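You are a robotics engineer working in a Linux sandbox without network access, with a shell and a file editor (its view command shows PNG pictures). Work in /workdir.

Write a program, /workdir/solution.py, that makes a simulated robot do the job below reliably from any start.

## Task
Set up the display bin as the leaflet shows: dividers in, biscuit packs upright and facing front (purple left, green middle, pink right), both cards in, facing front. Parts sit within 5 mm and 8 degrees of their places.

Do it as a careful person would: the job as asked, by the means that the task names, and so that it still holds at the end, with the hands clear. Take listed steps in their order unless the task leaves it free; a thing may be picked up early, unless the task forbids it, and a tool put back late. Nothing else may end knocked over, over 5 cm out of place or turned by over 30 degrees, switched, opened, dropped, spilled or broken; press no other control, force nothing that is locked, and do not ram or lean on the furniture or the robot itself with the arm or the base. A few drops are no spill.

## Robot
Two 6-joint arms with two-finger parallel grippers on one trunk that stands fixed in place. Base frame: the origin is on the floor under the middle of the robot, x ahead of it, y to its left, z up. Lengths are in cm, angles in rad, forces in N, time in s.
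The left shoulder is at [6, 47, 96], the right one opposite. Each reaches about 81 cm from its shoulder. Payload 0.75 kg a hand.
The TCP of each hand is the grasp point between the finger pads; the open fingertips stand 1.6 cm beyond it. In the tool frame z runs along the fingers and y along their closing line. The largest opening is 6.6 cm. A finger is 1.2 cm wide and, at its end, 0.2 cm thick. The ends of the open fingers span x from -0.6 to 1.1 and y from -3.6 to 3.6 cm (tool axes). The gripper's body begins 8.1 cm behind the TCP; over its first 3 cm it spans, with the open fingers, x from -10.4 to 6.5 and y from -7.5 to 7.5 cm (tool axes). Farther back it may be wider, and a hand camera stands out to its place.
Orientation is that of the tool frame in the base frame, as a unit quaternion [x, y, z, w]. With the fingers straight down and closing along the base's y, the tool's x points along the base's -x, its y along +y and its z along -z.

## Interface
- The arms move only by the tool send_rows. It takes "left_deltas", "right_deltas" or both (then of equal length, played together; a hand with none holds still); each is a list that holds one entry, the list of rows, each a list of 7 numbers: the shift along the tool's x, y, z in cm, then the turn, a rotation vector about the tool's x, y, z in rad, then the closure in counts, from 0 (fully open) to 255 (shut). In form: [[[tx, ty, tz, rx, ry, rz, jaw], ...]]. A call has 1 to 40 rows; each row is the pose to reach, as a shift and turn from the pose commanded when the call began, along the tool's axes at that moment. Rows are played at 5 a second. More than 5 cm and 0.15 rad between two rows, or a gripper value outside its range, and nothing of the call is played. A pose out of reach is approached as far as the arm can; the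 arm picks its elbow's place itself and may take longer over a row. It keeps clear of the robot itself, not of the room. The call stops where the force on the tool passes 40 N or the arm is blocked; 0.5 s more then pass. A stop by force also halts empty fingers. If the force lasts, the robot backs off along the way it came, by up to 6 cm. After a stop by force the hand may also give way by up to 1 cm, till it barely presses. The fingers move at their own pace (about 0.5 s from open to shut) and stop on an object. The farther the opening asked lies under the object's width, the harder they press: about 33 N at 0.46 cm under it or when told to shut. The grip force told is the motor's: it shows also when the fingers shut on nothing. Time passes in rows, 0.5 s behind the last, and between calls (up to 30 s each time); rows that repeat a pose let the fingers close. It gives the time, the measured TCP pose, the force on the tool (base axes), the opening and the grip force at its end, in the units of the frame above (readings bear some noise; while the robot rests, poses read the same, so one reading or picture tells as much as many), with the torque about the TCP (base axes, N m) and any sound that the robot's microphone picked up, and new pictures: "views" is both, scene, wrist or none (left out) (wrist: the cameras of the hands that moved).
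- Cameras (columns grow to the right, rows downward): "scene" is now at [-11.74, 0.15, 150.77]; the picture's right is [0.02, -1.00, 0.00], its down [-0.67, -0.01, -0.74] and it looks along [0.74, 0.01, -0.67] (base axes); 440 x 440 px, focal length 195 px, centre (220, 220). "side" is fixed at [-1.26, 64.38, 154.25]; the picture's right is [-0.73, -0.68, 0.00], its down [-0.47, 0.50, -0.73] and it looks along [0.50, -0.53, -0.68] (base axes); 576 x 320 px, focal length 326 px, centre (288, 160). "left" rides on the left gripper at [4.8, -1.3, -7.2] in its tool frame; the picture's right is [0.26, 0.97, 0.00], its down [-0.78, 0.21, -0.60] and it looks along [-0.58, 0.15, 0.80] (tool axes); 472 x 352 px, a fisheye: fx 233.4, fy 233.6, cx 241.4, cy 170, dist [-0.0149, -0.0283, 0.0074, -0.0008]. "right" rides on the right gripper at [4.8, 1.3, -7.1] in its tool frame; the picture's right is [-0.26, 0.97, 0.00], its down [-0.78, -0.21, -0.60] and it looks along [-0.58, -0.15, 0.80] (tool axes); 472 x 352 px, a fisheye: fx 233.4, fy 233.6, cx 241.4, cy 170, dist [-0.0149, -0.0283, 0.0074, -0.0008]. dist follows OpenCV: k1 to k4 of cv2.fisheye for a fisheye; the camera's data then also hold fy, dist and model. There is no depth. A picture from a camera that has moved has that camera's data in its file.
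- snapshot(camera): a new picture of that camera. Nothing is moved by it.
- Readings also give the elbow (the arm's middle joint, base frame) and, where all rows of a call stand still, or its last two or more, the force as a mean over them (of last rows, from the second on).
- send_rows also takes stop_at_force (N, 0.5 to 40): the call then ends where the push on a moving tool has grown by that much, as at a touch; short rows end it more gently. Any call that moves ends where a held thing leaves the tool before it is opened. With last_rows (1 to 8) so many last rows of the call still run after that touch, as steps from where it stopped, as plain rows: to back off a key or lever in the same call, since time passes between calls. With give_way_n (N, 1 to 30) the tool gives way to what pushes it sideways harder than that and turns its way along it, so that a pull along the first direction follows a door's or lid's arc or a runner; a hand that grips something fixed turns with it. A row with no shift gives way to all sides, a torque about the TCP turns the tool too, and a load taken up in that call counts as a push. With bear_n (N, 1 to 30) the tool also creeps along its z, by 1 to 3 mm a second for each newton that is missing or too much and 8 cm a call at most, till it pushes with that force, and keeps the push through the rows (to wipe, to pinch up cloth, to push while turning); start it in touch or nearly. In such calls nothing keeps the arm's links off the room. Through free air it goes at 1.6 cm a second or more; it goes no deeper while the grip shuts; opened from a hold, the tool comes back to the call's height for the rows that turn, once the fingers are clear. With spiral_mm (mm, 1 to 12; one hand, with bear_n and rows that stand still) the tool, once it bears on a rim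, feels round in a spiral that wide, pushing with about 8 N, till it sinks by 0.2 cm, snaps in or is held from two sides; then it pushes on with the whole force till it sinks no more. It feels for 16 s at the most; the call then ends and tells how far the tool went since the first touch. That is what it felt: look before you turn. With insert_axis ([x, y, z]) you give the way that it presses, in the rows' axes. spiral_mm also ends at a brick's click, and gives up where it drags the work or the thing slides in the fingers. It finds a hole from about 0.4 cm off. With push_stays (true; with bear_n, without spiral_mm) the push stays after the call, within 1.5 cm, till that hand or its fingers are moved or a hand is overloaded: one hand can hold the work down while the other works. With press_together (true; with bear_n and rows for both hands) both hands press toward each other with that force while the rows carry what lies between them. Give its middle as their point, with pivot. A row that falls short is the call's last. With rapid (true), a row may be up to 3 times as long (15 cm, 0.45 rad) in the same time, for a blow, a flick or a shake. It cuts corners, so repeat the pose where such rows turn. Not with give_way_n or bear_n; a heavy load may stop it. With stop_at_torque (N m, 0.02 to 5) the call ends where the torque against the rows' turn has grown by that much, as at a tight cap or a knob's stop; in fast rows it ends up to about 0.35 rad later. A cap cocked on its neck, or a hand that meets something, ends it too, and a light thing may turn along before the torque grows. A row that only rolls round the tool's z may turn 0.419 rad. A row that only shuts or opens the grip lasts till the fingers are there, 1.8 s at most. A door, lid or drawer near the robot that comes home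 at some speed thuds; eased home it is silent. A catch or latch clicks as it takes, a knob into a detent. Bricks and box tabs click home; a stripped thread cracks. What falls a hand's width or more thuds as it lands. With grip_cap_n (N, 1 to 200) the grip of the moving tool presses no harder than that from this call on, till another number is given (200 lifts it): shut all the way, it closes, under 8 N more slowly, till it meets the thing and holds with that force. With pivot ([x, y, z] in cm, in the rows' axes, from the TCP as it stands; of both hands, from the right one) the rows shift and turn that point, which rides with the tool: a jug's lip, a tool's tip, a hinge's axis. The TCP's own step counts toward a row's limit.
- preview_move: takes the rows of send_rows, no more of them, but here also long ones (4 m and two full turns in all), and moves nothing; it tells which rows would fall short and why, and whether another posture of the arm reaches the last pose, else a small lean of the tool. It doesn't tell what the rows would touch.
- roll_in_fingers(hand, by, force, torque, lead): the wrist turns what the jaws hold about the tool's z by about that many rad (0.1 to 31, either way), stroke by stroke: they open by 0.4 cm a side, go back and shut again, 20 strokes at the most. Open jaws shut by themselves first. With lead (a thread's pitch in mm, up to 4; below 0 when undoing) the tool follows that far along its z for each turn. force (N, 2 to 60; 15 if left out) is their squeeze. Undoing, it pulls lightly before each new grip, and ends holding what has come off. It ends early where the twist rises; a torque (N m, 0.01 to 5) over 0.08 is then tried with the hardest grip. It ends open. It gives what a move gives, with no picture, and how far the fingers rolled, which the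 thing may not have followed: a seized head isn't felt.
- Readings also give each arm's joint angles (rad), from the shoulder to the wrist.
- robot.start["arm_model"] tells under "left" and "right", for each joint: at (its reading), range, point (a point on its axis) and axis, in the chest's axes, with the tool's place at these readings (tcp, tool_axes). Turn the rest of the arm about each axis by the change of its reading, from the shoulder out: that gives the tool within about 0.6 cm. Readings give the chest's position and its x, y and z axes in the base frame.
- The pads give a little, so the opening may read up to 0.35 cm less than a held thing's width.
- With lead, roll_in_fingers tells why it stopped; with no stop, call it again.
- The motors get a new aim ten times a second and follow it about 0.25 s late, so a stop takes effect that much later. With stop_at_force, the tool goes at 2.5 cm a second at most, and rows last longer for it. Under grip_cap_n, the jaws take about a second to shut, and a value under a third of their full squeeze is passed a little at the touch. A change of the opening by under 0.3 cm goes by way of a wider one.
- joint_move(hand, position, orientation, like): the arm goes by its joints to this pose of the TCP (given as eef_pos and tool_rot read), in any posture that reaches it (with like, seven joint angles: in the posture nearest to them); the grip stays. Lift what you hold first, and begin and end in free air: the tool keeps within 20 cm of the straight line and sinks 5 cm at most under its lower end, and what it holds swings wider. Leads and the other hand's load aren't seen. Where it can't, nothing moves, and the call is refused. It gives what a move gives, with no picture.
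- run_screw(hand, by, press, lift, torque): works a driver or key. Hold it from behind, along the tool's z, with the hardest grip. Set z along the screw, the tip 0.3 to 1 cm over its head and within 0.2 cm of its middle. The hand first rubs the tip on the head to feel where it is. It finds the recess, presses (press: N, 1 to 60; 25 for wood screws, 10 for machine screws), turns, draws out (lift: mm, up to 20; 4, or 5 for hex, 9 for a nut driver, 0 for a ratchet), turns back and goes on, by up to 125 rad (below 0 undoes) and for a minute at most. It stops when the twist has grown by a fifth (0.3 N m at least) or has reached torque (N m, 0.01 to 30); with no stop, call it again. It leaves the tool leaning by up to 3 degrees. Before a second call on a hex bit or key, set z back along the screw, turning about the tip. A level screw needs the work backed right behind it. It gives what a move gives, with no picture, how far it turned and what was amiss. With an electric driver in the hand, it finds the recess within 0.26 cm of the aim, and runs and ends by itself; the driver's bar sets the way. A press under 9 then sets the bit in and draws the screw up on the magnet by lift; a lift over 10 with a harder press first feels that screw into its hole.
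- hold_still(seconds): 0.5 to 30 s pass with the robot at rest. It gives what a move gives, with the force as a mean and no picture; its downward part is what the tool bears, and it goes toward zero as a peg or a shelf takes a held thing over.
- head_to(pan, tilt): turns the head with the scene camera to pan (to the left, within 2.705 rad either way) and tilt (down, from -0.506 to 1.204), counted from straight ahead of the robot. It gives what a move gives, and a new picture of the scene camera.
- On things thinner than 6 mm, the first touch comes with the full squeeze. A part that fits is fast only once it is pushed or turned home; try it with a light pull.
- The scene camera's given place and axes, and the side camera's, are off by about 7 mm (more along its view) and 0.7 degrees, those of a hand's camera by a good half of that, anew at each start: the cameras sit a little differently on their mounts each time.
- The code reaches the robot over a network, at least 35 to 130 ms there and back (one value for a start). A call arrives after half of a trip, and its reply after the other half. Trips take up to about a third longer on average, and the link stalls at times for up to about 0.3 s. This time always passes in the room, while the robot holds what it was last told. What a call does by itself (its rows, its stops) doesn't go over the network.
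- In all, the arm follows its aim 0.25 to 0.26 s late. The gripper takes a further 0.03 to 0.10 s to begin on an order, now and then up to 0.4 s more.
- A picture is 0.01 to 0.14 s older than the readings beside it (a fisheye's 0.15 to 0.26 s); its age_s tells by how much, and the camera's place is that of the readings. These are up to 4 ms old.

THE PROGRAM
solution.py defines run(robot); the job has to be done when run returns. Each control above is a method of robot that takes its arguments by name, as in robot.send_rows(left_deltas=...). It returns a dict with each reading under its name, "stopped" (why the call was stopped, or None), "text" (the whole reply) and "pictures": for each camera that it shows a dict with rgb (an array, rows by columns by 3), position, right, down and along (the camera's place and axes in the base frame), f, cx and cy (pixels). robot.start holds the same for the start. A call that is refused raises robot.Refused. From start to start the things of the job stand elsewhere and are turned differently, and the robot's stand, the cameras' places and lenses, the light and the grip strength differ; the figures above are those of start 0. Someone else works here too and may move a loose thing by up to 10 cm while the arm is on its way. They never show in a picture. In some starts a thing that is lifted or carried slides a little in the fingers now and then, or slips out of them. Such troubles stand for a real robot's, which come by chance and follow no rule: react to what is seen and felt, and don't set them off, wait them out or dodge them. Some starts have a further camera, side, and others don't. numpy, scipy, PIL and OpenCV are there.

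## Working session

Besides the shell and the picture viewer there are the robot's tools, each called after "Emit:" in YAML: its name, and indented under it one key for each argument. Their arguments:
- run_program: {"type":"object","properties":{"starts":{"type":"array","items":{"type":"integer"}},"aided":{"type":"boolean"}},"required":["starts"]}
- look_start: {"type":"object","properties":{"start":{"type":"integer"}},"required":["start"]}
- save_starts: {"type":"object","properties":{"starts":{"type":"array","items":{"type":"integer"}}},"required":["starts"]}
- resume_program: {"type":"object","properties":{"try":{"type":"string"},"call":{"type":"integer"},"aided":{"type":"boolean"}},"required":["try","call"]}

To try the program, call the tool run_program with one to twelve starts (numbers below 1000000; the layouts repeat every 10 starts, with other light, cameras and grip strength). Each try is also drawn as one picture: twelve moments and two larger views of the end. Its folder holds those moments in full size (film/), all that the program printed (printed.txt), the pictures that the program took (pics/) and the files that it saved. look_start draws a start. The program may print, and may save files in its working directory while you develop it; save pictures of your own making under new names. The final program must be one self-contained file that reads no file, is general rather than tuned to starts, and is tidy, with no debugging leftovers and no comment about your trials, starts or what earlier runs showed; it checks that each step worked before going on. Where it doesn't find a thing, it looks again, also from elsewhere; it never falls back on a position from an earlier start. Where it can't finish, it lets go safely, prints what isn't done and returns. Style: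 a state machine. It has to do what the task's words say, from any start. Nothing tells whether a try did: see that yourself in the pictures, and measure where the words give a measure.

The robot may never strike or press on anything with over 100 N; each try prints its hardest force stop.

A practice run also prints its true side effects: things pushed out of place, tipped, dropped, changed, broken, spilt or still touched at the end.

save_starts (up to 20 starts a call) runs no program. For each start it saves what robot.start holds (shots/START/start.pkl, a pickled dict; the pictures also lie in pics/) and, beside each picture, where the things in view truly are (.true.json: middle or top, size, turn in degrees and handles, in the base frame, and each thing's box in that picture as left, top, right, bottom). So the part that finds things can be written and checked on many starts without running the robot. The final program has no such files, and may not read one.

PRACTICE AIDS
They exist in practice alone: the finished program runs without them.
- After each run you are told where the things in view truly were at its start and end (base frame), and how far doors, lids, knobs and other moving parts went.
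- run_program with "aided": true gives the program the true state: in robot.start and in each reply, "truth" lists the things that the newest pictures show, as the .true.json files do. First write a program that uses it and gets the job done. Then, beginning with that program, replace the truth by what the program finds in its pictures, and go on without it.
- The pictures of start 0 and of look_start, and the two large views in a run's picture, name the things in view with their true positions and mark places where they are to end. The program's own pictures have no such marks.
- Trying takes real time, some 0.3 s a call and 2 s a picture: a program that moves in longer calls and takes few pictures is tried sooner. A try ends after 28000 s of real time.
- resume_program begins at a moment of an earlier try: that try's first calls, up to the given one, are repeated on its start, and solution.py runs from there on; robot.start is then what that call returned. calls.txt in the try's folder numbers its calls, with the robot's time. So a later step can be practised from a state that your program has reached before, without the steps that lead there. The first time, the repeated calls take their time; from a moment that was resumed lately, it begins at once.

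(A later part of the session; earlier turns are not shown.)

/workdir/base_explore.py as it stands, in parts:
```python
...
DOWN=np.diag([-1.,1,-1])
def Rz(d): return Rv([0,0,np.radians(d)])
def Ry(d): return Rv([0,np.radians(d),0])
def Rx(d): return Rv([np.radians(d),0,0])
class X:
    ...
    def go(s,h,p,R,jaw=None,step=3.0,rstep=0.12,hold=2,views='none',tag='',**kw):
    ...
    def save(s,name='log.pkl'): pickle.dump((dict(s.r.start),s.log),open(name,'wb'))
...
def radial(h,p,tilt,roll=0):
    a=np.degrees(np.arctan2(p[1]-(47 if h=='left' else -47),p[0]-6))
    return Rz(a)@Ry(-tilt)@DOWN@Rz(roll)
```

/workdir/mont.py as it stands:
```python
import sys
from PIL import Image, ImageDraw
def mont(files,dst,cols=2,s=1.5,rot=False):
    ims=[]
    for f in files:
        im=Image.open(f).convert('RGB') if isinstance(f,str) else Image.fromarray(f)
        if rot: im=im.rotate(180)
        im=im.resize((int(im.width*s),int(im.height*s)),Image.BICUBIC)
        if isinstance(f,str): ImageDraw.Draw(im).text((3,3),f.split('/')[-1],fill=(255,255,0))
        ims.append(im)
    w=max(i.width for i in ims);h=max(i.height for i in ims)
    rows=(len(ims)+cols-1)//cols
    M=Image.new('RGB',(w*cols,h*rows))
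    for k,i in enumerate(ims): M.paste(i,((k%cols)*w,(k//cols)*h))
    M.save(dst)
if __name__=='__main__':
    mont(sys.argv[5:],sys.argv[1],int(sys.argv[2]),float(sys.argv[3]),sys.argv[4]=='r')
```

```bash
cd /workdir; cat base_explore.py > solution.py; cat >> solution.py <<'E'
def run(robot):
    x=X(robot)
    x.go('left',[36,35,105],DOWN)
    x.go('right',[40,-30,105],DOWN,views='both',tag='a')
    def v(h,p,R,tag): 
        if np.isscalar(R): R=radial(h,p,R)
        x.go(h,p,R,views='wrist',tag=tag)
    r='right'
    v(r,[62,-5,100],Rz(-8)@radial(r,[62,-5],50),'leaf1')
    v(r,[64,0,97],Rz(-15)@radial(r,[64,0],55),'leaf2')
    v(r,[65,-3,90],Rz(-20)@radial(r,[65,-3],50),'leaf3')
    v(r,[60,-3,86],35,'bin1')
    v(r,[52,-5,85],20,'bin2')
    v(r,[48,-6,83],Ry(-20)@Rx(10)@DOWN,'bin3')
    v(r,[42,-1,84],Ry(-5)@DOWN,'bin4')
    v(r,[39,-3,79],Ry(-20)@DOWN,'bin5')
    v(r,[40,-10,90],DOWN,'bin6')
    v(r,[47,-12,83],Rz(90)@DOWN,'bin7')
    v(r,[56,-13,83],Rz(90)@Rx(-10)@Ry(-15)@DOWN,'bin8')
    v(r,[42,-9,83],Rz(90)@DOWN,'bin9')
    v(r,[62,-35,88],Ry(-15)@DOWN,'rack1')
    v(r,[65,-35,80],Ry(-25)@DOWN,'rack2')
    v(r,[60,-46,85],Rz(60)@Rx(-10)@Ry(-15)@DOWN,'rack2b')
    v(r,[71,-46,82],Rz(90)@Rx(-25)@Ry(-15)@DOWN,'rack3')
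    v(r,[46.8,-36,88],DOWN,'pack0')
    v(r,[46.8,-33,80],DOWN,'pack')
    v(r,[40,-33,77],Ry(-35)@DOWN,'pack2')
    v(r,[46,-40,77.5],Rz(90)@Ry(-35)@DOWN,'pack3')
    x.go('right',[40,-40,100],DOWN,tag='end')
    l='left'
    v(l,[66,12,100],Rz(10)@radial(l,[66,12],52),'leaf4')
    v(l,[66,8,92],Rz(15)@radial(l,[66,8],52),'leaf5')
    v(l,[62,3,86],40,'binl')
    x.go('left',[36,35,105],DOWN)
    x.save()
E
```

```text
(no output)
```

Emit:
run_program:
  starts: [0]

```text
start 0: the program ran to its end; ended at 66 s after 27 calls; force stops 0; side effects: none; picture: runs/004_start0/film.png
truly, at the start (base frame, cm): bin divider middle [72.4, -35.4, 77.6], turned -90.0 degrees; bin divider middle [75.4, -35.4, 77.6], turned -90.0 degrees; price ticket middle [69.2, -35.5, 77.0], turned -90.0 degrees; header card middle [78.4, -35.4, 78.2], turned -90.0 degrees; blueberry biscuit pack middle [59.7, -44.3, 75.0], turned -117.0 degrees; blueberry biscuit pack middle [41.5, 21.9, 75.0], turned -100.0 degrees; blueberry biscuit pack middle [63.7, 31.8, 75.0], turned -56.0 degrees; blueberry biscuit pack middle [33.4, -33.4, 75.0], turned -134.0 degrees; blueberry biscuit pack middle [54.2, 20.1, 75.0], turned -110.0 degrees; matcha biscuit pack middle [46.8, -32.9, 75.0], turned -99.0 degrees; matcha biscuit pack middle [52.2, 31.8, 75.0], turned -94.0 degrees; matcha biscuit pack middle [48.6, -47.6, 75.0], turned -101.0 degrees; matcha biscuit pack middle [52.5, 48.5, 75.0], turned -94.0 degrees; matcha biscuit pack middle [77.4, 39.0, 75.0], turned -92.0 degrees; strawberry biscuit pack middle [42.9, 32.2, 75.0], turned -93.0 degrees; strawberry biscuit pack middle [41.6, -19.9, 75.0], turned -70.0 degrees
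truly, at the end (base frame, cm): bin divider middle [72.4, -35.4, 77.6], turned -90.0 degrees; bin divider middle [75.4, -35.4, 77.6], turned -90.0 degrees; price ticket middle [69.2, -35.5, 77.0], turned -90.0 degrees; header card middle [78.4, -35.4, 78.2], turned -90.0 degrees; blueberry biscuit pack middle [59.7, -44.3, 75.0], turned -117.0 degrees; blueberry biscuit pack middle [41.5, 21.9, 75.0], turned -100.0 degrees; blueberry biscuit pack middle [63.7, 31.8, 75.0], turned -56.0 degrees; blueberry biscuit pack middle [33.4, -33.4, 75.0], turned -134.0 degrees; blueberry biscuit pack middle [54.2, 20.1, 75.0], turned -110.0 degrees; matcha biscuit pack middle [46.8, -32.9, 75.0], turned -99.0 degrees; matcha biscuit pack middle [52.2, 31.8, 75.0], turned -94.0 degrees; matcha biscuit pack middle [48.6, -47.6, 75.0], turned -101.0 degrees; matcha biscuit pack middle [52.5, 48.5, 75.0], turned -94.0 degrees; matcha biscuit pack middle [77.4, 39.0, 75.0], turned -92.0 degrees; strawberry biscuit pack middle [42.9, 32.2, 75.0], turned -93.0 degrees; strawberry biscuit pack middle [41.6, -19.9, 75.0], turned -70.0 degrees
 -0.49 -0.8 ] [-1.4  0.2  0.1] F [0.3, 2.1, 1.3] w 6.59 None
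bin1 right t 14.3 cmd [60. -3. 86.] err [-0.32 -0.53 -2.99] [-2.5  1.2  0.2] F [7.4, 6.6, -1.6] w 6.59 None
bin2 right t 15.9 cmd [52. -5. 85.] err [ 0.02 -0.7  -2.55] [-2.2  1.  -0.1] F [3.5, 2.6, -2.3] w 6.59 None
bin3 right t 18.1 cmd [48. -6. 83.] err [-0.1  -0.77 -2.31] [-2.3  1.   0. ] F [4.4, 4.5, -1.3] w 6.59 None
bin4 right t 19.7 cmd [42. -1. 84.] err [ 0.11 -0.6  -1.17] [-1.7 -0.   0.3] F [-4.8, -7.2, 0.3] w 6.59 None
bin5 right t 21.3 cmd [39. -3. 79.] err [ 0.02 -0.99 -2.38] [-2.9  0.7 -0.3] F [3.3, 5.7, -2.8] w 6.59 None
bin6 right t 23.2 cmd [ 40. -10.  90.] err [ 0.03 -0.81 -2.4 ] [-3.   0.8  0.1] F [0.2, 0.9, -2.7] w 6.59 None
bin7 right t 27.0 cmd [ 47. -12.  83.] err [-0.13 -0.69 -0.77] [-1.5  0.2 -0.2] F [-4.4, -4.1, 0.7] w 6.59 None
bin8 right t 28.8 cmd [ 56. -13.  83.] err [ 0.07 -0.75 -0.85] [-1.8  0.2 -0.1] F [-2.7, -1.4, 1.1] w 6.59 None
bin9 right t 30.8 cmd [42. -9. 83.] err [-0.2  -0.58 -2.08] [-2.1  0.6  0. ] F [5.6, 4.4, -2.4] w 6.59 None
rack1 right t 34.6 cmd [ 62. -35.  88.] err [ 0.   -0.27 -0.5 ] [-0.9  0.3  0.1] F [-5.9, -1.8, -0.4] w 6.59 None
rack2 right t 36.2 cmd [ 65. -35.  80.] err [ 0.09 -0.28 -0.05] [-1.   0.  -0.1] F [-0.5, 1.2, 2.3] w 6.59 None
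rack2b right t 39.0 cmd [ 60. -46.  85.] err [ 0.03 -0.32 -1.31] [-0.8  1.1 -0.2] F [5.7, -0.4, -2.2] w 6.59 None
rack3 right t 40.9 cmd [ 71. -46.  82.] err [-0.17 -0.36 -0.3 ] [-0.7  0.4 -0. ] F [-8.0, 0.8, 0.4] w 6.59 None
pack0 right t 44.9 cmd [ 46.8 -36.   88. ] err [ 0.18 -0.36 -0.95] [-1.3  0.6 -0.1] F [4.4, 1.6, -1.6] w 6.59 None
pack right t 46.5 cmd [ 46.8 -33.   80. ] err [ 0.26 -0.44  0.2 ] [-0.8 -0.3 -0.3] F [0.0, -0.3, 0.7] w 6.59 None
pack2 right t 48.9 cmd [ 40. -33.  77.] err [ 0.5  -0.46  0.12] [-0.7 -0.4  0. ] F [0.5, 1.0, 1.2] w 6.59 None
pack3 right t 50.2 cmd [ 46.  -40.   77.5] err [-4.55  5.21 -0.78] [ -0.8  -0.7 -71. ] F [1.9, 0.9, -2.5] w 6.59 None
end right t 54.5 cmd [ 40. -40. 100.] err [-0.84 11.21 -0.89] [ -1.5  -1.1 -70.7] F [-3.6, -2.8, -1.1] w 6.59 None
leaf4 left t 58.0 cmd [ 66.  12. 100.] err [-0.11 -0.05 -0.18] [-0.   0.6  0.3] F [-5.3, 3.5, -1.1] w 6.59 None
leaf5 left t 59.6 cmd [66.  8. 92.] err [-0.1   0.   -0.18] [ 0.2  0.6 -0.2] F [-4.5, 4.4, 0.7] w 6.59 None
binl left t 61.4 cmd [62.  3. 86.] err [-0.11  0.02  0.09] [0.  0.3 0.1] F [-5.5, 3.8, 0.9] w 6.59 None
 left t 65.6 cmd [ 36.  35. 105.] err [ 0.21 -0.19 -0.28] [-0.3  0.1 -0.2] F [3.5, -1.8, 1.9] w 6.59 None
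```

```bash
cd /workdir; cat runs/004_start0/printed.txt | head -8; python3 - <<'E'
import pickle
from mont import mont
st,log=pickle.load(open('runs/004_start0/log.pkl','rb'))
P={t:list(o['pictures'].values())[0]['rgb'] for t,o,c in log if o['pictures']}
print([l for l in [o for t,o,c in log if t=='pack3'][0]['text'].split('\n') if 'right' in l])
mont([P[k] for k in ['leaf1','leaf2','leaf3','leaf4','leaf5','binl']],'v/a.png',2,1.9,True)
mont([P[k] for k in ['bin1','bin2','bin3','bin4','bin5','bin7']],'v/b.png',2,1.9,True)
mont([P[k] for k in ['bin8','bin9','rack1','rack2','rack2b','rack3']],'v/c.png',2,1.9,True)
mont([P[k] for k in ['pack0','pack','pack2','pack3']],'v/d.png',2,1.6,True)
E
```

```text
 left t 2.2 cmd [ 36.  35. 105.] err [ 0.15 -0.17 -0.13] [-0.1  0.3  0.2] F [4.3, -1.0, 1.5] w 6.59 None
a right t 6.0 cmd [ 40. -30. 105.] err [-0.29 -0.17 -0.41] [-1.   0.5  0.1] F [-4.0, -1.1, -1.8] w 6.59 None
leaf1 right t 9.3 cmd [ 62.  -5. 100.] err [ 0.16 -0.22 -1.05] [-1.5  0.7 -0.2] F [-6.1, -4.6, -0.4] w 6.59 None
leaf2 right t 10.9 cmd [64.  0. 97.] err [ 0.27 -0.33 -1.2 ] [-1.7  0.5 -0.1] F [-4.3, -5.1, -0.8] w 6.59 None
leaf3 right t 12.5 cmd [65. -3. 90.] err [ 0.19 -0.49 -0.8 ] [-1.4  0.2  0.1] F [0.3, 2.1, 1.3] w 6.59 None
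bin1 right t 14.3 cmd [60. -3. 86.] err [-0.32 -0.53 -2.99] [-2.5  1.2  0.2] F [7.4, 6.6, -1.6] w 6.59 None
bin2 right t 15.9 cmd [52. -5. 85.] err [ 0.02 -0.7  -2.55] [-2.2  1.  -0.1] F [3.5, 2.6, -2.3] w 6.59 None
bin3 right t 18.1 cmd [48. -6. 83.] err [-0.1  -0.77 -2.31] [-2.3  1.   0. ] F [4.4, 4.5, -1.3] w 6.59 None
['right_eef_pos: [41.45, -34.79, 76.72]', 'right_tool_rot: [-0.16, 0.941, 0.041, 0.296]', 'right_wrist_force: [1.9, 0.9, -2.5]', 'right_ft_torque: [0.05, -0.13, -0.01]', 'right_width: 6.59', 'right_gripper_force: 0.1', 'right_joint angles: [0.344, 0.38, 0.0, 2.442, -3.067, 0.288, 3.068]', 'right_elbow: [21.7, -41.38, 121.59]', 'right hand out of reach, approached as far as the arm can: row 4 (row 4: joint 4, 6 at its end (1 is at the shoulder); short by 0.8 cm and 0.122 rad)', "right joints allow a turn about the tool's z of: [0.0, -6.109]"]
```

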